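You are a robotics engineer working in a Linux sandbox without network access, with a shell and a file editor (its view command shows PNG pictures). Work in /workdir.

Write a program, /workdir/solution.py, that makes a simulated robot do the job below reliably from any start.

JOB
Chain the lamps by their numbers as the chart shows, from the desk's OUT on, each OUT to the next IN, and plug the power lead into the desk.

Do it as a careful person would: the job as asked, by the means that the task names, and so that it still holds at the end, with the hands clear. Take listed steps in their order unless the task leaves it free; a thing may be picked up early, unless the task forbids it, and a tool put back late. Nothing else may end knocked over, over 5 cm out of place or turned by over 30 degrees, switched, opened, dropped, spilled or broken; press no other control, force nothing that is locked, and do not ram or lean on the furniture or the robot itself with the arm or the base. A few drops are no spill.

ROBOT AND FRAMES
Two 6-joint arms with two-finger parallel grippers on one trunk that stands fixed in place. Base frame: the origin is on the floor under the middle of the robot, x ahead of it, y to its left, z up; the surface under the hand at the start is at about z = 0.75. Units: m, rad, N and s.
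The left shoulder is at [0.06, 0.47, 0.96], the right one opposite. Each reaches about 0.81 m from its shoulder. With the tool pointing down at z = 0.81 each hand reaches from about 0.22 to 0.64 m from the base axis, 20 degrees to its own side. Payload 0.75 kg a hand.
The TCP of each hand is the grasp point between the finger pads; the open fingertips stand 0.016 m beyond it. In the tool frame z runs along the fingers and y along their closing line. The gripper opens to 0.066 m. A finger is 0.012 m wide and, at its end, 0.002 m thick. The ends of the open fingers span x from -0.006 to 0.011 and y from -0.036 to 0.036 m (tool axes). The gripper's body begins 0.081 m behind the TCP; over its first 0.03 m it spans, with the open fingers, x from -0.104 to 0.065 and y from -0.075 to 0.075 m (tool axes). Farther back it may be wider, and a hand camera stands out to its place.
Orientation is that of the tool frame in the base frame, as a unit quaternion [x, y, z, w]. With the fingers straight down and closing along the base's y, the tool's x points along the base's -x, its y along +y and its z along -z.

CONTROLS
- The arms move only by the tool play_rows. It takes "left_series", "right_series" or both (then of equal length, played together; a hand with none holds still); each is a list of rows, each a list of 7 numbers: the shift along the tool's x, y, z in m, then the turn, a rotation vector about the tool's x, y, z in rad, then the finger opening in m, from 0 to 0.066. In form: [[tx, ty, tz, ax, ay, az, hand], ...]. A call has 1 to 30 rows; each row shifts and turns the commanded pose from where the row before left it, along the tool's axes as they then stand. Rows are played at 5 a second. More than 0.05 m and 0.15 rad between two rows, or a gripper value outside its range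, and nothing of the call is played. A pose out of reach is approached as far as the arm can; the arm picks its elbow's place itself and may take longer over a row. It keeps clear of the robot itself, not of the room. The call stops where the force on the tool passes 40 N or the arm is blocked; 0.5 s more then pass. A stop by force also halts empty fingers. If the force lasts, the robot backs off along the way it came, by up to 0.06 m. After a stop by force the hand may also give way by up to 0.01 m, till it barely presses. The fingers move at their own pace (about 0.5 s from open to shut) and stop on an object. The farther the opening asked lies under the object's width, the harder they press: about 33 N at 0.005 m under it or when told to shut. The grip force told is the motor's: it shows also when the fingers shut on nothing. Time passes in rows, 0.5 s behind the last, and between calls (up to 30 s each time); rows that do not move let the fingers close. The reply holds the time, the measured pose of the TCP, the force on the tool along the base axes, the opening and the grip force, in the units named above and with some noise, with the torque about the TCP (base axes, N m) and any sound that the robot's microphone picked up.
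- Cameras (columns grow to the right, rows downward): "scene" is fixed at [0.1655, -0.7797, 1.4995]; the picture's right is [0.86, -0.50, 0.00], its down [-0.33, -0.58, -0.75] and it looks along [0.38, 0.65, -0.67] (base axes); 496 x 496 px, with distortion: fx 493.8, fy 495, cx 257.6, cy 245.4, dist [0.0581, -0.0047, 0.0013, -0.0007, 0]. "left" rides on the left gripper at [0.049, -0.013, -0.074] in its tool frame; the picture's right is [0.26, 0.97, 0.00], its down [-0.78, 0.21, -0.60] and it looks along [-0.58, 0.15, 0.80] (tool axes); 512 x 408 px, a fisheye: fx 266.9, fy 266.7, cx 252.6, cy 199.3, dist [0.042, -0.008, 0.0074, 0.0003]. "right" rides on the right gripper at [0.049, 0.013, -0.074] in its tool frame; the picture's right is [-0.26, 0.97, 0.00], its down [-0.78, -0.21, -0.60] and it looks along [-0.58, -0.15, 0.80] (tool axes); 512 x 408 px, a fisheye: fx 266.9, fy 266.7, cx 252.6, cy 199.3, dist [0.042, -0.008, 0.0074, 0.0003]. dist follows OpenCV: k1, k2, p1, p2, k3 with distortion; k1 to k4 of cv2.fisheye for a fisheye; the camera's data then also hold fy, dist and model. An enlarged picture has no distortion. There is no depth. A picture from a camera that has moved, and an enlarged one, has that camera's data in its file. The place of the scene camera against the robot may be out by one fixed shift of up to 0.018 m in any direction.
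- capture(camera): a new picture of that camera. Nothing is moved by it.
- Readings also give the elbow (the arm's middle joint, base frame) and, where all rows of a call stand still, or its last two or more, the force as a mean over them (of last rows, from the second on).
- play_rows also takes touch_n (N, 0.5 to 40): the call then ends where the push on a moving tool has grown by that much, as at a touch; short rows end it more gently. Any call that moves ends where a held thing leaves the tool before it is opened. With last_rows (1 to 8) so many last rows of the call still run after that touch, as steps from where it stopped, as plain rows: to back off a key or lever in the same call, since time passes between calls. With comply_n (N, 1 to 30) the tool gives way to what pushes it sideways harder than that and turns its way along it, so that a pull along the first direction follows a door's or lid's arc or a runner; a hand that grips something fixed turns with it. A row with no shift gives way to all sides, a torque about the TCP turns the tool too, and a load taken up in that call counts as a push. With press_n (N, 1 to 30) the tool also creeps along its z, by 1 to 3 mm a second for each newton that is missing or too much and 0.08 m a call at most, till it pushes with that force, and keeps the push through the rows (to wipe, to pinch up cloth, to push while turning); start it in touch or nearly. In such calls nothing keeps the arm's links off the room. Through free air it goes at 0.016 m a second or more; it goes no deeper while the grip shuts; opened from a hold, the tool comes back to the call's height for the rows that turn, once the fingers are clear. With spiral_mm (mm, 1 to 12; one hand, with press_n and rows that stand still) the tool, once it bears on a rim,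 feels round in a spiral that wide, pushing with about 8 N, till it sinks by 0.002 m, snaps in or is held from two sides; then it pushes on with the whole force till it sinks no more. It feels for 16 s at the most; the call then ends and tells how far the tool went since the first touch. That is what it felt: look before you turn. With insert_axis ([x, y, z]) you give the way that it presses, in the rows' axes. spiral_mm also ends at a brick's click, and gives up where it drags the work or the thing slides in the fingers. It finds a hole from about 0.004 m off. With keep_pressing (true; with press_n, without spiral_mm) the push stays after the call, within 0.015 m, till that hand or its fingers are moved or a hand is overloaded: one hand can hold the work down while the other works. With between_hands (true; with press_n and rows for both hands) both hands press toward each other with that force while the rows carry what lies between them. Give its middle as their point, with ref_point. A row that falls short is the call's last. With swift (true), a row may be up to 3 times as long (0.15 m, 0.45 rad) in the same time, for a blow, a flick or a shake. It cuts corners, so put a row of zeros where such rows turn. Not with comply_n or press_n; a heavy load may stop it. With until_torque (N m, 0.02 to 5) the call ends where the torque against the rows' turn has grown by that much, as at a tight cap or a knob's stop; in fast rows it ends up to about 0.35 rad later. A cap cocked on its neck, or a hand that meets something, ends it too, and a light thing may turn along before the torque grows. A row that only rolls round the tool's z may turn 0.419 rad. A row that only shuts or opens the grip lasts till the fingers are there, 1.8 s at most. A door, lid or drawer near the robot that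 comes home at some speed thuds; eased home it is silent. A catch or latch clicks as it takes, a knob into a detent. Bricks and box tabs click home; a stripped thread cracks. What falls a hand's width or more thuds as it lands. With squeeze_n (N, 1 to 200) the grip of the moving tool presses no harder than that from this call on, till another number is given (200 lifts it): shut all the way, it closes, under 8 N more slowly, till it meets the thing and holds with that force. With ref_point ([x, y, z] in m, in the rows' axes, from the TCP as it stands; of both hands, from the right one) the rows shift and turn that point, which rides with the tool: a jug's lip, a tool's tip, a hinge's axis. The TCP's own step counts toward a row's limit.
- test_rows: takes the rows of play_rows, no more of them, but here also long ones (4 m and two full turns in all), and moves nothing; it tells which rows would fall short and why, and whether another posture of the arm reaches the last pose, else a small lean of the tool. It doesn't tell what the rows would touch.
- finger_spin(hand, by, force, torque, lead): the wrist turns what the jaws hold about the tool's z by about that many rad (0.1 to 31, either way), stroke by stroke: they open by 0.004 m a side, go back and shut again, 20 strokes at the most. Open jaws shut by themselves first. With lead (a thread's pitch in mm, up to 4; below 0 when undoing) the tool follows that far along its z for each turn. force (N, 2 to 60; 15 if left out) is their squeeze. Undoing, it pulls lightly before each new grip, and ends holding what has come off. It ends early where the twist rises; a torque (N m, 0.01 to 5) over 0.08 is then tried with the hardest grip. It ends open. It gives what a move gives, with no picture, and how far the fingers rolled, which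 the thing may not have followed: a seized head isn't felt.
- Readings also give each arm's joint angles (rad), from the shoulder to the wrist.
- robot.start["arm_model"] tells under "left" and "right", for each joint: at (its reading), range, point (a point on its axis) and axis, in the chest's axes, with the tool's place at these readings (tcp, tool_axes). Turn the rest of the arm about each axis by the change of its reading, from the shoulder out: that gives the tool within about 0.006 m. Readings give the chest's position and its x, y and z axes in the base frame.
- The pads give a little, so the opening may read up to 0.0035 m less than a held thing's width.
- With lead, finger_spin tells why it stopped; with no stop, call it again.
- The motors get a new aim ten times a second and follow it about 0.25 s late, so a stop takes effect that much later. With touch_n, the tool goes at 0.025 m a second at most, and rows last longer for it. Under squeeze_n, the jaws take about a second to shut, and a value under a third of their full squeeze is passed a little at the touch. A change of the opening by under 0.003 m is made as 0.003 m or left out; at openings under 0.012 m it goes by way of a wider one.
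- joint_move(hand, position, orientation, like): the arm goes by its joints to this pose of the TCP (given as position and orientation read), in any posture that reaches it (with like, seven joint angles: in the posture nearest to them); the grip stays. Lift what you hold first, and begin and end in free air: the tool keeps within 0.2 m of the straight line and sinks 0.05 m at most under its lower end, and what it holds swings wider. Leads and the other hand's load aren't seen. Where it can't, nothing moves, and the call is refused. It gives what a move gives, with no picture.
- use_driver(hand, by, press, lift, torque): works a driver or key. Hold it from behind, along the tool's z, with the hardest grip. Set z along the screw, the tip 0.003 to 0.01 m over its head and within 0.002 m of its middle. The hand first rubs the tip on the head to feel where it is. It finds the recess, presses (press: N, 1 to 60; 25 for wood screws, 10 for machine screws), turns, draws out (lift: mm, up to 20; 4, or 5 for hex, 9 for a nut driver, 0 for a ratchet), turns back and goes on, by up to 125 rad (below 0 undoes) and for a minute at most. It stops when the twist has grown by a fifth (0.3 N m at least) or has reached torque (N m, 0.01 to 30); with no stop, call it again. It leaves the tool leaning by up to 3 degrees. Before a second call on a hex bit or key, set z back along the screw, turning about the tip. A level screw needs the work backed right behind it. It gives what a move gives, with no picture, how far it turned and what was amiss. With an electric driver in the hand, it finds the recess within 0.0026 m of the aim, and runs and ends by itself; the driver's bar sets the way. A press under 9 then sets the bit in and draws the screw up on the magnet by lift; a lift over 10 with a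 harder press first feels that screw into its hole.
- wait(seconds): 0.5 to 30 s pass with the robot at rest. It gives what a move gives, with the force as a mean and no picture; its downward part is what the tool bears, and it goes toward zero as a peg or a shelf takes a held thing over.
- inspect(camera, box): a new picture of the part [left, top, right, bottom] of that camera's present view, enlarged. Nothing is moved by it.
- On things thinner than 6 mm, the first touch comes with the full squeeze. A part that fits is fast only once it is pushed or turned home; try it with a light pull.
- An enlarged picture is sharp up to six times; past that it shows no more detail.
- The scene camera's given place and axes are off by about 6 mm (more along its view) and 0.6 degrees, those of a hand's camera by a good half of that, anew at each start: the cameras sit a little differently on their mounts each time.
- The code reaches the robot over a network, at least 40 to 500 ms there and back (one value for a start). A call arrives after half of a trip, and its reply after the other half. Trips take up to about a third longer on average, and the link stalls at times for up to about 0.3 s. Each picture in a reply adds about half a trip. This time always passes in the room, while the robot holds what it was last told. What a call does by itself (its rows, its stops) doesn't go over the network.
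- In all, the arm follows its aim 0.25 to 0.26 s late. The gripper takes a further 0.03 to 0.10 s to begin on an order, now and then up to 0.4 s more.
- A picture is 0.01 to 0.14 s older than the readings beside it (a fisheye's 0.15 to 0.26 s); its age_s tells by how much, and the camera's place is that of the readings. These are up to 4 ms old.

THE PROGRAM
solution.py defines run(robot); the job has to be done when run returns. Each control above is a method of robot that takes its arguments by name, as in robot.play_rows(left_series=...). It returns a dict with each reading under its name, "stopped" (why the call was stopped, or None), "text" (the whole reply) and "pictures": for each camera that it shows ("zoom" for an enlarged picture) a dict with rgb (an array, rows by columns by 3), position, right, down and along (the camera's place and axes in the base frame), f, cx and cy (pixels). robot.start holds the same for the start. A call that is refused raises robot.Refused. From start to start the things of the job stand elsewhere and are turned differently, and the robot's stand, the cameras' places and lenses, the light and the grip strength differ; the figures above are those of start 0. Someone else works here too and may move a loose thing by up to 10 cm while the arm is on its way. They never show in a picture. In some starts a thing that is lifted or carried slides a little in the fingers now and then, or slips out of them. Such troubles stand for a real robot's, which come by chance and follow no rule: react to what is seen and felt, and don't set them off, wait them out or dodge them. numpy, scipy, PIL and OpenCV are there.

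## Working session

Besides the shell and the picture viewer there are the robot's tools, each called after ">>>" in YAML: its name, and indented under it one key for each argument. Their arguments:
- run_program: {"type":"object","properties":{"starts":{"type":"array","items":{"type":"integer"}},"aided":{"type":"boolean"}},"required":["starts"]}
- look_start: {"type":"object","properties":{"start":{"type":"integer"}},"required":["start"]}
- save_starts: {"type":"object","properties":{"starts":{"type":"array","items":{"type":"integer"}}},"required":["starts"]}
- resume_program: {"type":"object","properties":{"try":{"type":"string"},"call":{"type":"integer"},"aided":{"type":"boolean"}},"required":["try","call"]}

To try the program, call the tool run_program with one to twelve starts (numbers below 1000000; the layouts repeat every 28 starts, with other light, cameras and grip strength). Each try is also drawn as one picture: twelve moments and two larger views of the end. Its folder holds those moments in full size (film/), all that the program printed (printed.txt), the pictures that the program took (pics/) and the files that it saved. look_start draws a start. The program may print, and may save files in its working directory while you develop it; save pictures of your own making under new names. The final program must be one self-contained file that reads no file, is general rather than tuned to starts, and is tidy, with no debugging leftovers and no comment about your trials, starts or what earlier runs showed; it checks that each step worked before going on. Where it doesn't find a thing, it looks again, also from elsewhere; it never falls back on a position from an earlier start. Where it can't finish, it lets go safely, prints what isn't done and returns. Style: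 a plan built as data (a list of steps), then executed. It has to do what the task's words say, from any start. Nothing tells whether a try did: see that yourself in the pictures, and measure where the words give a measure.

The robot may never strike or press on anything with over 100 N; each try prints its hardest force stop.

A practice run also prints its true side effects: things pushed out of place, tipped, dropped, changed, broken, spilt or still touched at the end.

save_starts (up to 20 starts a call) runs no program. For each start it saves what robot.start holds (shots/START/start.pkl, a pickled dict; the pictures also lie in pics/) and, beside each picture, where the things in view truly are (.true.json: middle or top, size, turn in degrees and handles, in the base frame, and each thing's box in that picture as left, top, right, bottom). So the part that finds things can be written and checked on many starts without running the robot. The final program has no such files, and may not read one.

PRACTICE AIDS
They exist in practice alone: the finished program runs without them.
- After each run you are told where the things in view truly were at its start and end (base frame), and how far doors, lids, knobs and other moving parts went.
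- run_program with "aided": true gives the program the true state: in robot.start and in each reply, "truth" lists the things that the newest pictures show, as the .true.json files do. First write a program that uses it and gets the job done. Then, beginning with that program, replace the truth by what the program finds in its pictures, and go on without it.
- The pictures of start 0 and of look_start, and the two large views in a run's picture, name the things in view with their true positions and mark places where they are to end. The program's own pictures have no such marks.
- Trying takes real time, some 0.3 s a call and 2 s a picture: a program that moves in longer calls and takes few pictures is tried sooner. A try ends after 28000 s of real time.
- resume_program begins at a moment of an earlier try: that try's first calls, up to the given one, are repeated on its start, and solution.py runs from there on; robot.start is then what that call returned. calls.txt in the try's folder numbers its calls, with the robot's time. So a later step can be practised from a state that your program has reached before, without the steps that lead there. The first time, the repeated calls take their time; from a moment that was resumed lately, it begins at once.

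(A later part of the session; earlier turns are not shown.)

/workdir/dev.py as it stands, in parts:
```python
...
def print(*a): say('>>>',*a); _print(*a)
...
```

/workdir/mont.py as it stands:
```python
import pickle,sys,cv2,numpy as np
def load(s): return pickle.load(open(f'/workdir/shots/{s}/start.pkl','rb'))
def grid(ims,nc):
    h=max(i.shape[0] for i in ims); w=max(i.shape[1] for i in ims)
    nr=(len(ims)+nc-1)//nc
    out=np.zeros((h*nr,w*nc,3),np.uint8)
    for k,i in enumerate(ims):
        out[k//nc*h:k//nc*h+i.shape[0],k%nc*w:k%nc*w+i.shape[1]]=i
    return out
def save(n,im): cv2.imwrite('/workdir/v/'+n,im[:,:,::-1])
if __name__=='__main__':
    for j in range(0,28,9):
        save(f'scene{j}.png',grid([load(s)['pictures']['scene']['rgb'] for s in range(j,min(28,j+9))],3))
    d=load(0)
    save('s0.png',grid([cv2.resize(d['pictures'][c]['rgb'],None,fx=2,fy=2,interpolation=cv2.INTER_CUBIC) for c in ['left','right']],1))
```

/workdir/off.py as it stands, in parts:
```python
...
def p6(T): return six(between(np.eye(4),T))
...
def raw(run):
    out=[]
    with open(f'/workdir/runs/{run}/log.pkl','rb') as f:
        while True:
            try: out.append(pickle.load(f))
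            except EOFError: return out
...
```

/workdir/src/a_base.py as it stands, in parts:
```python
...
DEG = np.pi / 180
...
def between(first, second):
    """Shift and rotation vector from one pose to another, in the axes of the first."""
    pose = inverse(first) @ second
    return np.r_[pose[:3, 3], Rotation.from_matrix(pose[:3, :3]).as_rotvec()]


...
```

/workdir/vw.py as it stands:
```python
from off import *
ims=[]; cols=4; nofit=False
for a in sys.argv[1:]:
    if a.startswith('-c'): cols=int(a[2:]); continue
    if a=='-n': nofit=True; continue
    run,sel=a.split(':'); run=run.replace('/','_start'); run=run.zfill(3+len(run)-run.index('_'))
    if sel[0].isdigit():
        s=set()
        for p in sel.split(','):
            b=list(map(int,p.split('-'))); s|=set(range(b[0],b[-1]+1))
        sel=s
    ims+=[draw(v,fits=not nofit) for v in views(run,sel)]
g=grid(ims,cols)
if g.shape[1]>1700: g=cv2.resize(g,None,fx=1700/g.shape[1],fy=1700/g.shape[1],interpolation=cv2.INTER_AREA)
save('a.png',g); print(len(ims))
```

View /workdir/runs/018_start0/film.png

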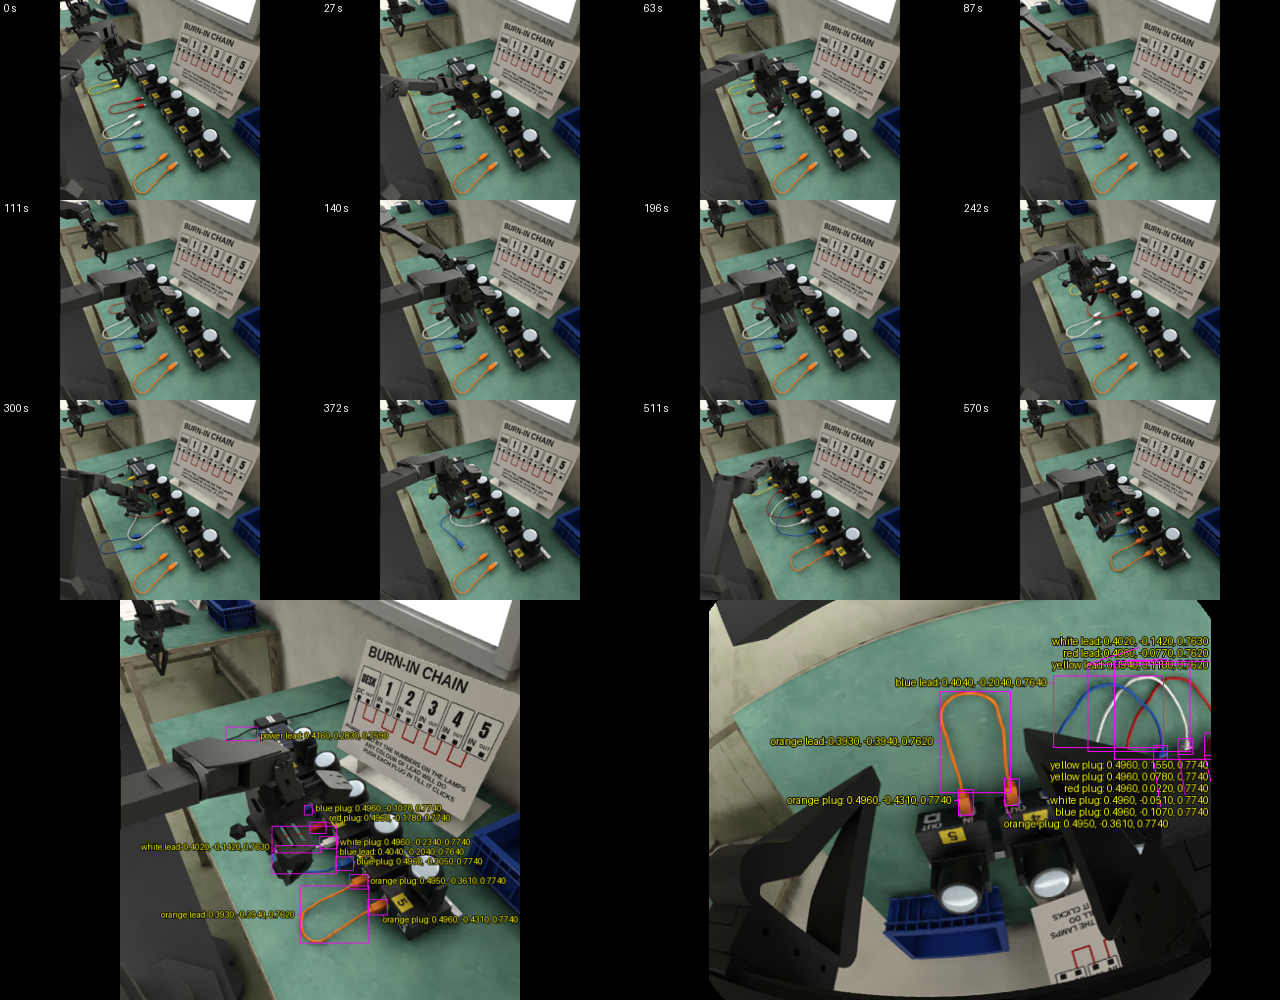

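```bash
cd /workdir; grep -n "HOME lamp 4's OUT" runs/018_start8/trace.txt; awk '/HOME lamp 4.s OUT/{f=1} f' runs/018_start8/trace.txt | cut -c1-170 | head -70; grep -E "False  |True  " runs/018_start8/trace.txt | head -6
```

```text
196: 430   444 HOME lamp 4's OUT   -2.1    0.2    2.5 |   2.2   3.4   0.2 unit  549.0 -345.2  750.0 |   0.0   0.0  -1.2
 430   444 HOME lamp 4's OUT   -2.1    0.2    2.5 |   2.2   3.4   0.2 unit  549.0 -345.2  750.0 |   0.0   0.0  -1.2
 432   447    over ora(439,-463,-48,0.87)
 441   457 pick right tilt 18 skew 0 along -17  ora(443,-458,-47,0.94) gap 16.0 seat    4.3   -0.9    0.4 |  -2.0  -2.8  -0.7
 444   461   see True kin [-32.8   3.7   1.5] vis [-34.9   1.1   2.6] seat   -0.1   -0.1    0.1 |  -0.2   0.1  -0.2 q 0.97
 448   465   see True kin [-5.7  0.1 -0.7] vis [-6.2  0.3 -1. ] seat   -0.5    0.1    0.3 |  -0.1   0.1  -0.1 q 0.99
 450   466   see True kin [-6.7  0.3 -0.8] vis [-5.5 -0.2 -0.8] seat    0.1    0.0   -0.1 |  -0.0   0.0   0.1 q 0.96
 453   469   press 5 [2.  0.6 0.3] F [-10.5   0.3   2.2] lag [ 8.2 -7.   0.6]
 454   469   see True kin [2.  0.6 0.3] vis [ 2.8  0.  -0.7] seat    0.8   -0.0   -0.8 |  -0.0   0.0   0.4 q 0.94
 455   470   press 8 [ 6.  -0.2 -0.3] F [-12.6   0.8   2.7] lag [ 9.7 -7.3  2.8]
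 456   471   press 10 [ 8.2  0.3 -0.7] F [-20.3   0.6   4.9] lag [12.3 -8.9  5.1]
 457   472   press 12 [11.3  2.3 -0.6] F [-14.4   2.7   0.4] lag [ 13.1 -11.3   6.1]
 458   473   press 14 [16.9  5.3  1.3] F [-14.9   2.8  -1. ] lag [ 12.5 -13.3   6.2]
 459   474   press 16 [18.1  6.6  1. ] F [-20.3   1.7  -0.4] lag [ 18.4 -13.5   9.8]
 460   475   press 19 [18.3  6.7  0. ] F [-28.1   2.    1.7] lag [ 21.9 -14.1  12.6]
 461   476   press 22 [18.6  6.8 -0.2] F [-26.2   1.1   5.1] lag [ 24.5 -15.7  14.2]
 462   477   press 25 [18.7  6.7 -0.1] F [-30.3   1.2   4.5] lag [ 27.4 -17.   16.5]
 463   478   press 28 [18.8  6.5 -0.1] F [-36.4   1.    3.6] lag [ 29.8 -18.5  19. ]
 465   479   see False kin [18.6  6.8 -0.2] vis [19.1  6.5 -0.7] seat    0.3   -0.0   -0.1 |  -0.0  -1.0   0.2 q 0.94
 466   480   press -3 [ 4.  -0.4 -0.2] F [15.1  0.8 -5.9] lag [-1.5 -1.   4.3]
 467   481   press -3 [ 2.1 -0.7 -0.1] F [14.6  0.2 -6.7] lag [-1.  -1.1  4.7]
 468   482   press -3 [ 1.5 -0.8 -0. ] F [14.6 -0.9 -6.7] lag [-2.4 -1.4  4.8]
 470   483   see True kin [-29.6   0.3   1.2] vis [-22.8   1.    1.3] seat   -0.6    0.1    0.4 |   0.4   1.1  -0.3 q 1.00
 474   487   see True kin [-6.   1.   1.1] vis [-7.3  0.9  0.5] seat   -0.5    0.1    0.4 |   0.2   0.1   0.0 q 0.96
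 477   490   press 5 [ 1.1 -0.4 -0. ] F [-6.8  0.1  1.5] lag [ 8.6 -7.4  0.4]
 478   490   see True kin [ 1.1 -0.4 -0. ] vis [ 1.6 -0.6 -0.9] seat    0.7   -0.1   -0.6 |  -0.1  -0.3   0.2 q 0.98
 479   491   press 8 [ 3.4 -0.4 -0.5] F [-13.8   0.    1.2] lag [10.6 -9.3  2.3]
 480   492   press 10 [ 3.8 -0.4 -0.5] F [-14.6   0.6  -0.2] lag [ 13.8 -10.2   4.1]
 481   493   press 12 [ 6.2 -0.3 -0.7] F [-8.9  1.4 -1.5] lag [ 13.6 -11.2   6. ]
 482   494   press 14 [8.9 1.9 0.1] F [-14.9   1.2  -0.5] lag [ 14.9 -14.    6.7]
 483   494   press 16 [ 9.1  2.1 -0.6] F [-19.1   1.3   2.3] lag [ 19.1 -13.4   9.5]
 484   495   press 19 [ 9.2  2.  -0.9] F [-25.2   0.1   2.9] lag [ 21.9 -14.6  11.5]
 485   496   press 22 [ 9.4  1.9 -0.9] F [-30.4   1.4   3.3] lag [ 24.4 -16.4  13.6]
 486   497   press 25 [ 9.6  1.9 -0.9] F [-26.4   2.4   2.4] lag [ 26.9 -17.9  16. ]
 487   498   press 28 [ 9.7  1.9 -0.8] F [-31.6   1.7   0.9] lag [ 29.6 -19.4  18.4]
 488   499   press 31 [ 9.9  1.8 -0.8] F [-34.6   1.8   0.3] lag [ 32.  -20.7  21. ]
 489   500   press 34 [10.9  0.5 -0.2] F [-33.7   1.8  -1.6] lag [ 33.8 -21.3  22.9]
 491   501   see False kin [10.5  0.4 -0.6] vis [11.3  0.2 -0.4] seat    0.7    0.0    0.1 |  -0.6  -2.5   0.6 q 0.90
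 492   502   press -3 [ 2.1 -1.2  0.1] F [ 7.4 -0.1 -6.3] lag [ 0.2 -0.6  3.9]
 493   503   press -3 [ 0.3 -2.2  0.3] F [14.1 -0.7 -7.7] lag [-1.5 -0.9  4.2]
 494   504   press -3 [-2.1 -4.   0. ] F [14.2  0.4 -6.4] lag [-0.9 -0.3  4.5]
 496   506    slid search, q was 0.69    0.0    0.0    0.0 |  -0.0  -0.0   0.0
 496   506   see False kin [-28.2  -6.8   0.8] vis [-28.2  -6.7   0.1] seat   -0.2    0.1   -0.4 |   0.4   1.2   0.2 q 0.69
 503   516 put down  439.3 -463.6  760.0 |   0.0   0.0 -48.0
 504   518    !! stopped in row 7 (right hand): the force on the tool passed its limit at 40 N (the readings are from after the stop); the commanded pose is now the measu
 504   518 >>> lamp 5's IN: the right arm didn't arrive (stopped in row 7 (right hand): the force on the tool passed its limit at 40 N (the readings are from after the st
 509   523    over ora(435,-441,-44,0.54)
 511   524    over ora(440,-438,-43,0.52)
 513   526    over ora(443,-441,-42,0.56)
 517   530    over ora(439,-435,-39,0.52)
 519   532    over ora(442,-441,-37,0.46)
 536   551 pick right tilt 18 skew 0 along -17  ora(438,-438,-46,0.94) gap 15.8 seat   -1.9   -0.3    1.9 |   0.3  -9.4   0.4
 537   555    !! stopped in row 10 (right hand): the force on the tool passed its limit at 40 N (the readings are from after the stop); the commanded pose is now the meas
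 544   564 put down  442.2 -441.6  757.9 |   0.0   0.0 -37.8
 545   565    !! stopped in row 6 (right hand): the force on the tool passed its limit at 40 N (the readings are from after the stop); the commanded pose is now the measu
 545   565 >>> lamp 5's IN: the right arm didn't arrive (stopped in row 6 (right hand): the force on the tool passed its limit at 40 N (the readings are from after the st
 550   570    over bla(530,-387,170,0.53)
 550   570    over ora(416,-471,-65,0.68)
 559   580    slid search, q was 0.61    4.4   -0.0   -3.5 |  -0.0  -6.0  -0.0
 559   580 pick right tilt 18 skew 0 along -24 SNUG ora(417,-466,-72,0.75) gap 16.0 seat   -2.5   -1.0    7.9 |  -1.9 -15.1  -2.2
 560   584    !! stopped in row 14 (right hand): the force on the tool passed its limit at 40 N (the readings are from after the stop); the commanded pose is now the meas
 567   593 put down  416.7 -471.6  759.0 |   0.0   0.0 -65.1
 568   596    !! stopped in row 11 (right hand): the force on the tool passed its limit at 40 N (the readings are from after the stop); the commanded pose is now the meas
 568   596 >>> lamp 5's IN: the right arm didn't arrive (stopped in row 11 (right hand): the force on the tool passed its limit at 40 N (the readings are from after the s
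 573   601    over ora(399,-472,-61,0.51)
 581   607    over ora(408,-468,-58,0.67)
 590   617 pick right tilt 18 skew 0 along -24 SNUG ora(414,-466,-60,0.95) gap 15.8 seat    1.5   -1.2    2.1 |  -1.8 -13.3  -1.3
 591   620    !! stopped in row 11 (right hand): the force on the tool passed its limit at 40 N (the readings are from after the stop); the commanded pose is now the meas
 598   629 put down  408.9 -468.7  760.8 |   0.0   0.0 -58.5
 599   632    !! stopped in row 9 (right hand): the force on the tool passed its limit at 40 N (the readings are from after the stop); the commanded pose is now the measu
 599   632 >>> lamp 5's IN: the right arm didn't arrive (stopped in row 9 (right hand): the force on the tool passed its limit at 40 N (the readings are from after the st
   4     6 fingers True    0.1    0.5    1.4 |  -0.0  -0.1  -0.1
  15    17 fingers True   -2.0    1.2   -9.9 |   0.1  -0.0   0.4
  27    28 False  560.0   51.7  750.0 |   0.0   0.0  -1.3 [0.33 0.19 0.18 0.12 0.14] [ 7.01 25.57]
  27    28 True  545.8  198.5  750.0 |   0.0   0.0   0.7 [0. 0. 0. 0. 0.] [0. 0.]
  27    28 False  557.3 -218.0  750.0 |   0.0   0.0  -1.4 [0.49 0.8  0.62 0.33 0.42] [21.25 69.98]
  27    28 False  560.7  -88.6  750.0 |   0.0   0.0  -1.8 [0.19 0.25 0.31 0.19 0.24] [ 5.36 21.3 ]
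```

```bash
cd /workdir && python3 vw.py 18/8:450,454,465,470,478,491,496,509 -c4; python3 - <<'E'
from off import *
for e in raw('018_start8'):
    if e['tag']=='call' and (455<=e['call']<=468 or 497<=e['call']<=505 or e['call'] in(537,545,560)): print(e['call'],p6(e['pose']),e['q'],e['F'],(e['stopped'] or '')[:20])
E
```

```text
8
455  510.3 -439.9  786.9 |   4.1 164.9   3.2 [0.06 0.48 1.91 0.1  0.44 0.07] [-12.6   0.8   2.7] 
456  512.5 -439.6  786.6 |   4.0 165.2   3.5 [0.06 0.49 1.9  0.11 0.45 0.06] [-20.3   0.6   4.9] 
457  515.7 -437.7  786.6 |   4.3 165.0   3.7 [0.06 0.49 1.89 0.11 0.45 0.07] [-14.4   2.7   0.4] 
458  521.4 -435.0  788.3 |   4.3 164.5   3.6 [0.07 0.5  1.87 0.1  0.45 0.08] [-14.9   2.8  -1. ] 
459  522.8 -433.4  788.2 |   5.1 165.0   3.5 [0.07 0.51 1.85 0.09 0.47 0.1 ] [-20.3   1.7  -0.4] 
460  523.2 -433.4  787.7 |   5.3 165.8   3.4 [0.07 0.51 1.84 0.09 0.49 0.1 ] [-28.1   2.    1.7] 
461  523.5 -433.3  787.4 |   5.1 165.7   3.4 [0.07 0.51 1.84 0.09 0.49 0.1 ] [-26.2   1.1   5.1] 
462  523.5 -433.5  787.4 |   4.9 165.7   3.3 [0.07 0.51 1.84 0.09 0.49 0.1 ] [-30.3   1.2   4.5] 
463  523.6 -433.6  787.5 |   4.8 165.7   3.1 [0.07 0.51 1.84 0.08 0.49 0.1 ] [-36.4   1.    3.6] 
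464  523.5 -433.2  787.5 |   5.3 165.8   3.2 [0.07 0.52 1.84 0.09 0.49 0.11] [ 7.  -0.4  0.3] 
466  522.2 -433.7  787.3 |   5.4 165.6   3.1 [0.07 0.51 1.85 0.08 0.48 0.11] [15.1  0.8 -5.9] 
467  520.2 -433.9  787.4 |   5.4 165.6   3.1 [0.07 0.51 1.86 0.08 0.48 0.11] [14.6  0.2 -6.7] 
468  519.6 -433.9  787.4 |   5.4 165.6   2.9 [0.07 0.51 1.86 0.08 0.48 0.12] [14.6 -0.9 -6.7] 
497  472.6 -442.7  789.9 |   2.2 166.9   2.7 [0.06 0.4  2.05 0.1  0.42 0.04] [ 13.2  -0.1 -10. ] 
498  420.7 -429.1  796.3 |  62.2 154.9  -5.3 [ 0.21  0.3   2.2  -0.31  0.47  1.27] [0.2 6.8 2.1] 
499  420.6 -427.8  788.4 |  62.9 154.5  -4.9 [ 0.21  0.32  2.2  -0.33  0.44  1.31] [-9.3  6.9 14.1] 
500  422.2 -428.1  777.4 |  63.4 154.5  -4.9 [ 0.21  0.36  2.19 -0.34  0.42  1.33] [-18.8   7.3  20.2] 
501  421.8 -427.3  777.9 |  63.3 155.1  -4.7 [ 0.21  0.36  2.19 -0.32  0.42  1.3 ] [ 7.6 -0.4 -9.4] 
502  421.0 -424.9  778.9 |  63.3 155.1  -4.9 [ 0.22  0.36  2.19 -0.32  0.43  1.31] [ 5.3  1.  -5.8] 
503  410.9 -421.5  823.1 |  63.5 154.9  -4.6 [ 0.23  0.21  2.21 -0.25  0.55  1.25] [ 7.1  2.  -4.9] 
504  491.7 -418.8  831.3 |  18.3 163.4  -0.7 [ 0.15  0.34  1.96 -0.08  0.53  0.48] [5.8 2.6 1.9] stopped in row 7 (ri
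505  488.6 -416.4  830.0 |  19.2 163.4  -0.4 [ 0.16  0.34  1.97 -0.08  0.53  0.49] [ 6.7  3.7 -1. ] 
537  483.1 -431.1  821.6 |   6.2 168.9  -0.4 [0.11 0.36 1.95 0.01 0.59 0.21] [-2.8  0.1  2.6] stopped in row 10 (r
545  487.8 -436.8  834.2 |  25.0 163.8  -1.3 [ 0.11  0.33  1.97 -0.08  0.57  0.51] [2.5 1.1 5.9] stopped in row 6 (ri
560  474.8 -428.2  822.8 |   1.0 175.7   3.3 [0.08 0.39 1.89 0.1  0.74 0.06] [ 2.4  0.1 -1.1] stopped in row 14 (r
```

View /workdir/v/a.png

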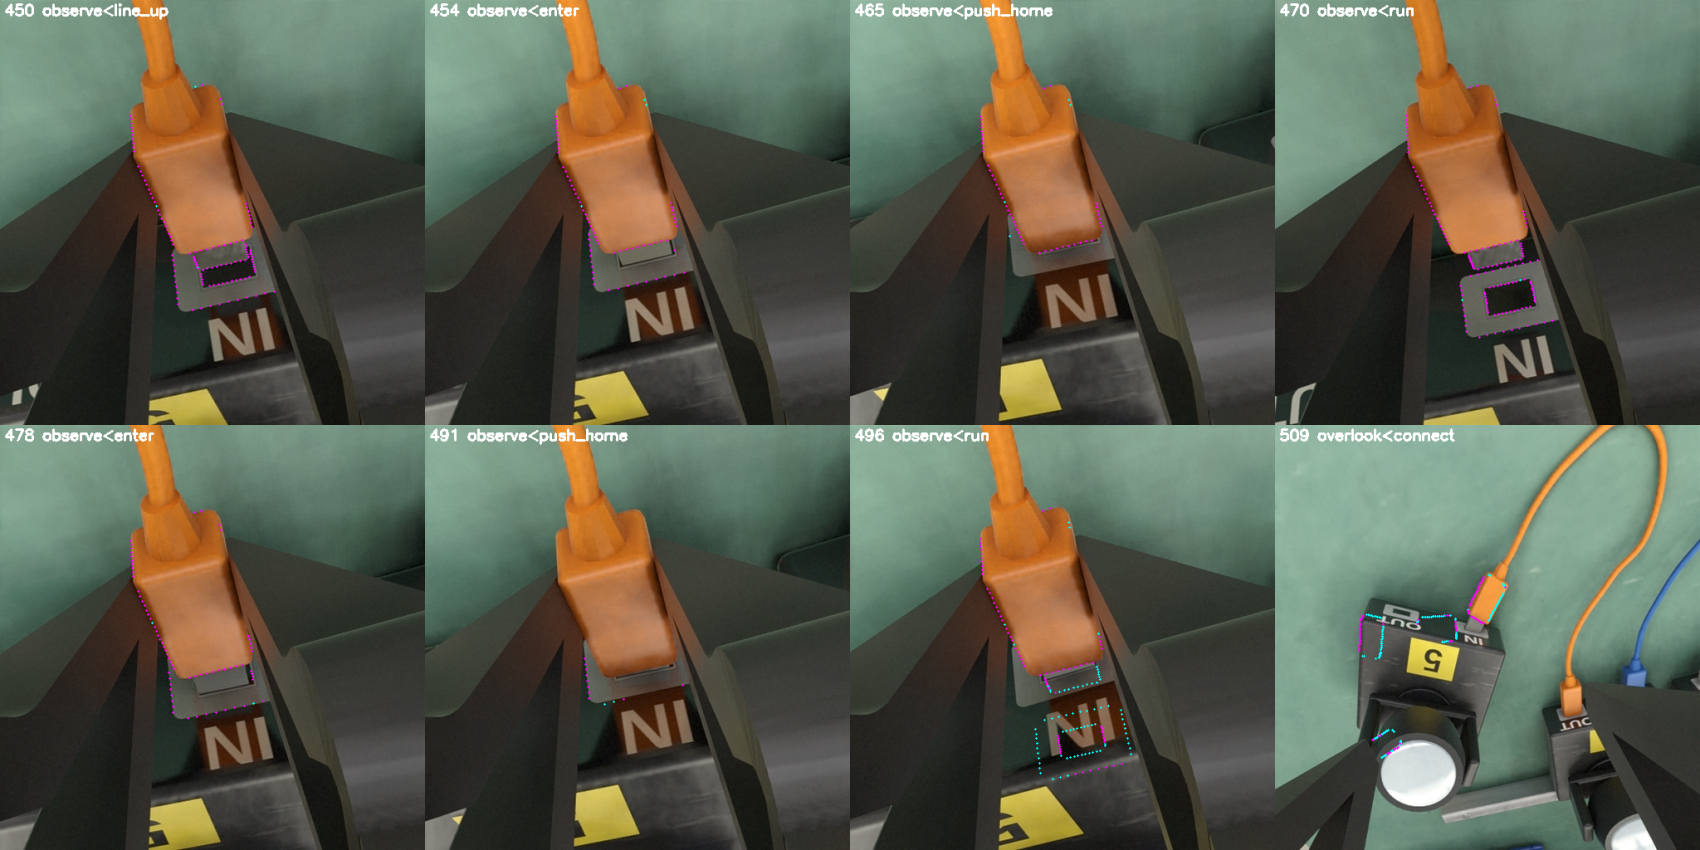

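```bash
cd /workdir && cat > pu.py <<'E'
from off import *
import re
def pushes(run):
    L={e['call']:e for e in raw(run) if e['tag']=='call'}; S={e['call']:e for e in raw(run) if e['tag']=='see'}
    out=[];cur=[]
    for l in open(f'runs/{run}/trace.txt'):
        w=l.split()
        if w[2]=='press' and float(w[3])>=5:
            if w[3]=='5' and cur: out.append(cur); cur=[]
            tip=np.array(re.findall(r'-?\d+\.?\d*',l.split('[')[1].split(']')[0]),float)
            cur.append((int(w[0]),float(w[3]),tip,L[int(w[0])]))
    out.append(cur)
    for c in out:
        if len(c)<2: continue
        s=S.get(c[0][0]+1); yield c,s
if __name__=='__main__':
  for run in sys.argv[1:]:
    for c,s in pushes(run):
        e=c[-1][3]; snap='snap' in str(e['heard']); p=c[-2][3] if snap else e
        plug=p['pose']@s['seat']; rel=between(s['mouth'],plug); tilt=np.degrees(np.arctan2(p['pose'][0,2],-p['pose'][2,2]))
        r=plug[:3,3]-p['pose'][:3,3]; res=p['T']-np.cross(r,p['F'])
        print(run[-2:],'%4d'%c[0][0],s['colour'][:3],e['hand'][0],'y%5.0f'%(s['mouth'][1,3]*1e3),'SNAP' if snap else '----','%2d'%c[-1][1],'tilt %2.0f'%tilt,'rpy %5.1f %5.1f %5.1f'%tuple(rel[3:]/DEG),'tip %5.1f %5.1f %5.1f'%tuple(c[-2 if snap else -1][2]),'F %5.1f %5.1f %5.1f'%tuple(p['F']),'Tres %5.2f %5.2f %5.2f'%tuple(res))
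E
python3 pu.py 018_start0 018_start4 018_start5 018_start8
```

```text
t0   75 yel l y  156 SNAP 14 tilt 16 rpy   0.3   0.6  -0.5 tip   7.2  -0.1   1.0 F -19.3   5.3   3.4 Tres -0.13 -0.13 -0.13
t0  109 yel l y   79 SNAP 14 tilt 17 rpy   0.3   0.4  -0.3 tip   7.2   0.6   0.6 F -17.5   4.1   3.9 Tres  0.08  0.12 -0.02
t0  145 red l y   24 SNAP 14 tilt 26 rpy   0.6   0.2  -0.2 tip   5.3  -1.2   2.0 F -22.2  11.6   3.8 Tres -0.23 -0.29 -0.25
t0  180 red r y -178 SNAP 19 tilt 17 rpy   0.0   0.1   0.6 tip  10.4  -0.7   1.1 F -16.1  -1.7  -1.3 Tres  0.11  0.18 -0.07
t0  222 whi r y -234 SNAP 16 tilt 17 rpy  -0.0   0.5   0.6 tip   7.1  -0.2   0.7 F -20.5  -3.5   4.2 Tres -0.02 -0.10  0.12
t0  255 whi r y  -50 SNAP 12 tilt 21 rpy  -0.5  -0.0   0.1 tip   7.6   0.4   0.4 F -20.8 -11.4   5.5 Tres  0.19 -0.26  0.21
t0  288 blu r y -106 SNAP 16 tilt 16 rpy  -0.3   0.2   0.7 tip   7.6  -1.4   0.4 F -20.3  -3.9   1.0 Tres -0.08 -0.01  0.13
t0  321 blu r y -306 SNAP 22 tilt 17 rpy   0.3   0.5   0.7 tip  10.2   0.1   0.4 F -22.1  -0.9   0.0 Tres -0.09 -0.09  0.05
t0  356 ora r y -362 SNAP 22 tilt 16 rpy   0.2   0.8   0.1 tip   6.9  -0.2   0.8 F -23.7  -0.9   2.5 Tres  0.09  0.10 -0.05
t0  395 ora r y -433 SNAP 28 tilt 14 rpy   1.3   1.0  -0.6 tip  20.6   5.4   0.1 F -32.9   0.7   7.2 Tres -0.16  0.14 -0.28
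t0  457 bla l y  226 SNAP 14 tilt 16 rpy  -0.2   0.7  -0.6 tip   6.9   1.3  -0.1 F -17.3   3.4   3.6 Tres  0.06  0.12 -0.06
t4   77 yel l y  203 SNAP 14 tilt 17 rpy  -0.1   0.4  -0.1 tip   9.2  -0.3   0.4 F -16.6   3.4   2.3 Tres -0.09  0.07  0.03
t4  109 yel l y  127 SNAP 12 tilt 16 rpy   0.1   0.5  -0.2 tip   7.3  -0.6   0.4 F -22.6   9.0   5.2 Tres -0.28 -0.15 -0.15
t4  140 red l y   72 SNAP 14 tilt 28 rpy   0.5   0.5  -0.4 tip   6.2  -1.5   0.6 F -23.7  10.5   4.8 Tres -0.03 -0.20 -0.25
t4  177 red r y -128 SNAP 14 tilt 28 rpy  -0.2   0.4   0.5 tip   8.1   1.6   0.1 F -22.2  -8.6   6.2 Tres  0.25 -0.15  0.22
t4  226 whi r y -183 SNAP 16 tilt 16 rpy  -0.0   0.6   0.7 tip   7.9  -0.5   0.0 F -23.8  -5.0   3.7 Tres  0.11 -0.34  0.16
t4  259 whi r y   -2 SNAP 14 tilt 33 rpy  -0.6   0.3  -0.1 tip   6.4   1.0   0.6 F -26.2 -14.9   5.9 Tres  0.38 -0.26  0.35
t4  293 blu r y  -58 SNAP 14 tilt 31 rpy  -0.1   0.3  -0.0 tip   5.8  -0.2   1.0 F -23.9 -10.9   4.0 Tres  0.23 -0.30  0.37
t4  325 blu r y -255 SNAP 16 tilt 15 rpy   0.4   0.5  -0.1 tip  10.2   0.3  -0.2 F -20.8  -3.0   1.5 Tres  0.19 -0.02 -0.02
t4  362 ora r y -311 SNAP 19 tilt 15 rpy   0.5   0.7   0.3 tip   7.2  -0.5   0.5 F -24.2  -2.1   4.9 Tres -0.00  0.08 -0.00
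t4  396 ora r y -382 ---- 28 tilt 15 rpy   1.0   1.1  -0.5 tip  18.2  11.0   0.5 F -36.7  -0.3   2.9 Tres -0.01 -0.31 -0.09
t4  420 ora r y -372 ---- 28 tilt 16 rpy   0.9   0.9  -0.2 tip  10.4   2.0  -1.6 F -38.1  -0.6   5.3 Tres -0.09 -0.33 -0.12
t4  446 ora r y -371 ---- 28 tilt 15 rpy   0.7   0.9  -0.0 tip   9.1   2.5  -0.5 F -35.4  -0.7   4.9 Tres -0.11  0.17 -0.16
t4  475 ora r y -369 ---- 31 tilt 17 rpy   0.8   0.8   0.2 tip   7.8   1.0  -1.1 F -37.1   0.6   1.8 Tres -0.03 -0.25 -0.16
t4  501 ora r y -370 ---- 28 tilt 18 rpy   0.7   0.8  -0.0 tip   8.7   2.0  -1.1 F -38.4  -0.9   4.2 Tres -0.05 -0.29 -0.10
t4  531 ora r y -369 ---- 28 tilt 18 rpy   0.6   0.6   0.0 tip   8.8   2.2  -0.8 F -35.8   0.5   2.8 Tres -0.01 -0.27 -0.12
t4  554 ora r y -368 ---- 31 tilt 18 rpy   0.6   0.5   0.6 tip   8.5   1.5   0.1 F -40.3  -0.7   2.9 Tres -0.17 -0.32 -0.01
t4  578 ora r y -367 ---- 31 tilt 20 rpy   0.6   0.6   0.2 tip   9.0   1.1  -1.2 F -37.7  -1.3   2.2 Tres -0.04 -0.26 -0.17
t4  634 ora r y -367 SNAP 19 tilt 16 rpy   0.5   0.5   0.7 tip   9.1   1.9   0.2 F -22.0   1.5   2.3 Tres  0.06  0.04  0.03
t4  689 bla l y  272 SNAP 19 tilt 19 rpy  -0.3   0.2  -0.7 tip   7.1   0.5  -0.6 F -17.2   1.7  -0.8 Tres -0.10  0.11  0.01
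t5   86 yel l y  110 ---- 31 tilt 16 rpy   0.3  -0.1  -0.9 tip  13.7  -7.2   1.3 F   1.2  -3.8   0.8 Tres  0.16  0.24  0.15
t5  146 yel l y  109 SNAP 14 tilt 19 rpy   0.2   0.1   0.0 tip   5.2   0.2   0.3 F -19.3   6.2   3.3 Tres -0.30 -0.11 -0.15
t5  180 yel l y   30 SNAP 16 tilt 12 rpy   0.7  -0.3  -0.5 tip   7.2   1.2   0.1 F -22.3  10.8   0.3 Tres -0.27 -0.31 -0.36
t5  214 red r y  -24 SNAP 16 tilt 18 rpy  -0.6   0.1   0.6 tip   8.5  -0.8  -0.4 F -22.9  -9.4   0.8 Tres  0.39 -0.16  0.19
t5  268 red r y -226 SNAP 19 tilt 18 rpy  -0.3   0.1   0.8 tip   9.8   0.3   0.1 F -17.9  -1.6  -1.2 Tres -0.10  0.04  0.01
t5  314 whi r y -282 SNAP 14 tilt 17 rpy   0.6   0.3   0.4 tip   7.2   0.8  -0.4 F -21.3  -0.4   5.8 Tres -0.12 -0.04 -0.12
t5  354 whi r y  -98 SNAP 19 tilt 23 rpy  -0.5  -0.2   0.6 tip   8.3   1.7   1.0 F -20.2  -3.6   0.5 Tres  0.13  0.01 -0.14
t5  390 blu r y -154 SNAP 16 tilt 18 rpy  -0.5   0.4   0.8 tip   7.0   0.2  -0.4 F -22.1  -8.1   3.1 Tres  0.13 -0.22  0.29
t5  425 blu r y -353 SNAP 16 tilt 16 rpy   0.3   0.7   0.5 tip   8.7   0.5  -0.3 F -20.0  -0.9   3.9 Tres -0.03  0.13 -0.02
t5  458 ora r y -409 ---- 34 tilt 16 rpy   0.2   0.8   1.5 tip   0.0   0.7  -0.8 F -35.9  -0.4   2.6 Tres -0.05  0.03  0.14
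t5  481 ora r y -409 SNAP 19 tilt 18 rpy   0.3   0.8   0.4 tip   9.0   0.0  -0.2 F -19.6  -0.9  -0.3 Tres  0.00 -0.09  0.07
t5  519 ora r y -485 ---- 34 tilt 17 rpy   1.0   0.1  -0.5 tip  20.8   9.9  10.3 F -35.8  -1.4   0.0 Tres -0.04 -0.36 -0.06
t5  547 ora r y -479 ---- 34 tilt 26 rpy   0.9   0.0  -0.8 tip  15.6   6.9  -0.5 F -34.9   1.2   7.8 Tres -0.20 -0.11 -0.19
t5  579 ora r y -473 ---- 16 tilt 28 rpy   0.1   3.3  -0.5 tip  12.6   4.6  -4.5 F -32.8   1.3  13.6 Tres -0.18  0.10 -0.26
t5  605 ora r y -474 ---- 22 tilt 22 rpy   1.2   3.0  -0.3 tip  17.4   4.3  -4.6 F -34.9   0.3  10.8 Tres -0.24 -0.45 -0.28
t5  642 ora r y -471 ---- 19 tilt 16 rpy   1.2   3.3  -0.6 tip  11.7   1.7  -4.4 F -33.6  -1.1  11.6 Tres -0.20 -0.30 -0.14
t5  667 ora r y -475 ---- 22 tilt 11 rpy   1.1   3.0  -0.6 tip  15.8   3.3  -3.9 F -34.0   0.4   9.9 Tres -0.26 -0.41 -0.17
t5  692 ora r y -472 ---- 12 tilt  6 rpy   0.9   3.0  -1.1 tip   8.6   0.3   0.3 F  -3.4  -0.1   7.8 Tres -0.10 -1.06 -0.13
t5  737 ora r y -473 ---- 28 tilt 19 rpy   0.0  -2.6   4.4 tip  13.2   6.1   2.3 F -30.3 -17.6  -3.2 Tres  0.35 -0.04  0.01
t5  821 bla l y  181 SNAP 19 tilt 18 rpy   0.1  -0.1  -0.5 tip   4.1   0.2  -0.8 F -20.1   3.3  -0.9 Tres -0.18 -0.01 -0.05
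t8   77 yel l y  163 SNAP 16 tilt 17 rpy  -0.0   0.1  -0.4 tip  15.1   4.0  -0.2 F -24.5   6.5   2.7 Tres -0.17 -0.35 -0.25
t8  112 yel l y   82 SNAP 19 tilt 29 rpy   0.4  -0.1  -1.0 tip   8.2   0.5   0.5 F -19.6   3.9  -1.2 Tres -0.15  0.03 -0.14
t8  148 red l y   27 SNAP 14 tilt 34 rpy   0.6   0.2  -0.4 tip   3.2  -0.8   0.7 F -24.1  12.0   1.2 Tres -0.34 -0.24 -0.43
t8  185 red r y -189 SNAP 14 tilt 18 rpy  -0.4   0.4   0.2 tip   6.4   0.8   1.4 F -19.0  -2.6   3.6 Tres  0.14  0.08 -0.03
t8  274 whi r y -245 SNAP 25 tilt 17 rpy  -0.6   0.4   1.1 tip  10.8  -1.3   0.6 F -24.6  -0.7  -1.2 Tres -0.02 -0.02  0.11
t8  310 whi r y  -62 SNAP 12 tilt 32 rpy  -0.9   0.1   0.5 tip   6.5   0.4   0.7 F -15.5  -4.3   2.9 Tres -0.15 -0.03  0.17
t8  347 blu r y -119 SNAP 14 tilt 18 rpy  -0.8   0.5   0.3 tip   7.6  -0.5  -0.4 F -17.0  -2.0   3.1 Tres -0.12  0.11  0.01
t8  379 blu r y -317 SNAP 25 tilt 15 rpy  -0.2   0.5   0.6 tip   8.1  -0.7   1.6 F -24.7   1.2  -0.6 Tres  0.14  0.03 -0.03
t8  415 ora r y -375 SNAP 25 tilt 15 rpy  -0.2   0.7   0.3 tip   7.3  -0.1   0.2 F -25.6  -1.1   0.3 Tres -0.03 -0.00  0.13
t8  453 ora r y -441 ---- 28 tilt 14 rpy   0.1   1.2  -0.2 tip  18.8   6.5  -0.1 F -36.4   1.0   3.6 Tres -0.22 -0.31 -0.16
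t8  477 ora r y -436 ---- 34 tilt 15 rpy   0.4   0.7   0.1 tip  10.9   0.5  -0.2 F -33.7   1.8  -1.6 Tres -0.13 -0.07 -0.08
```

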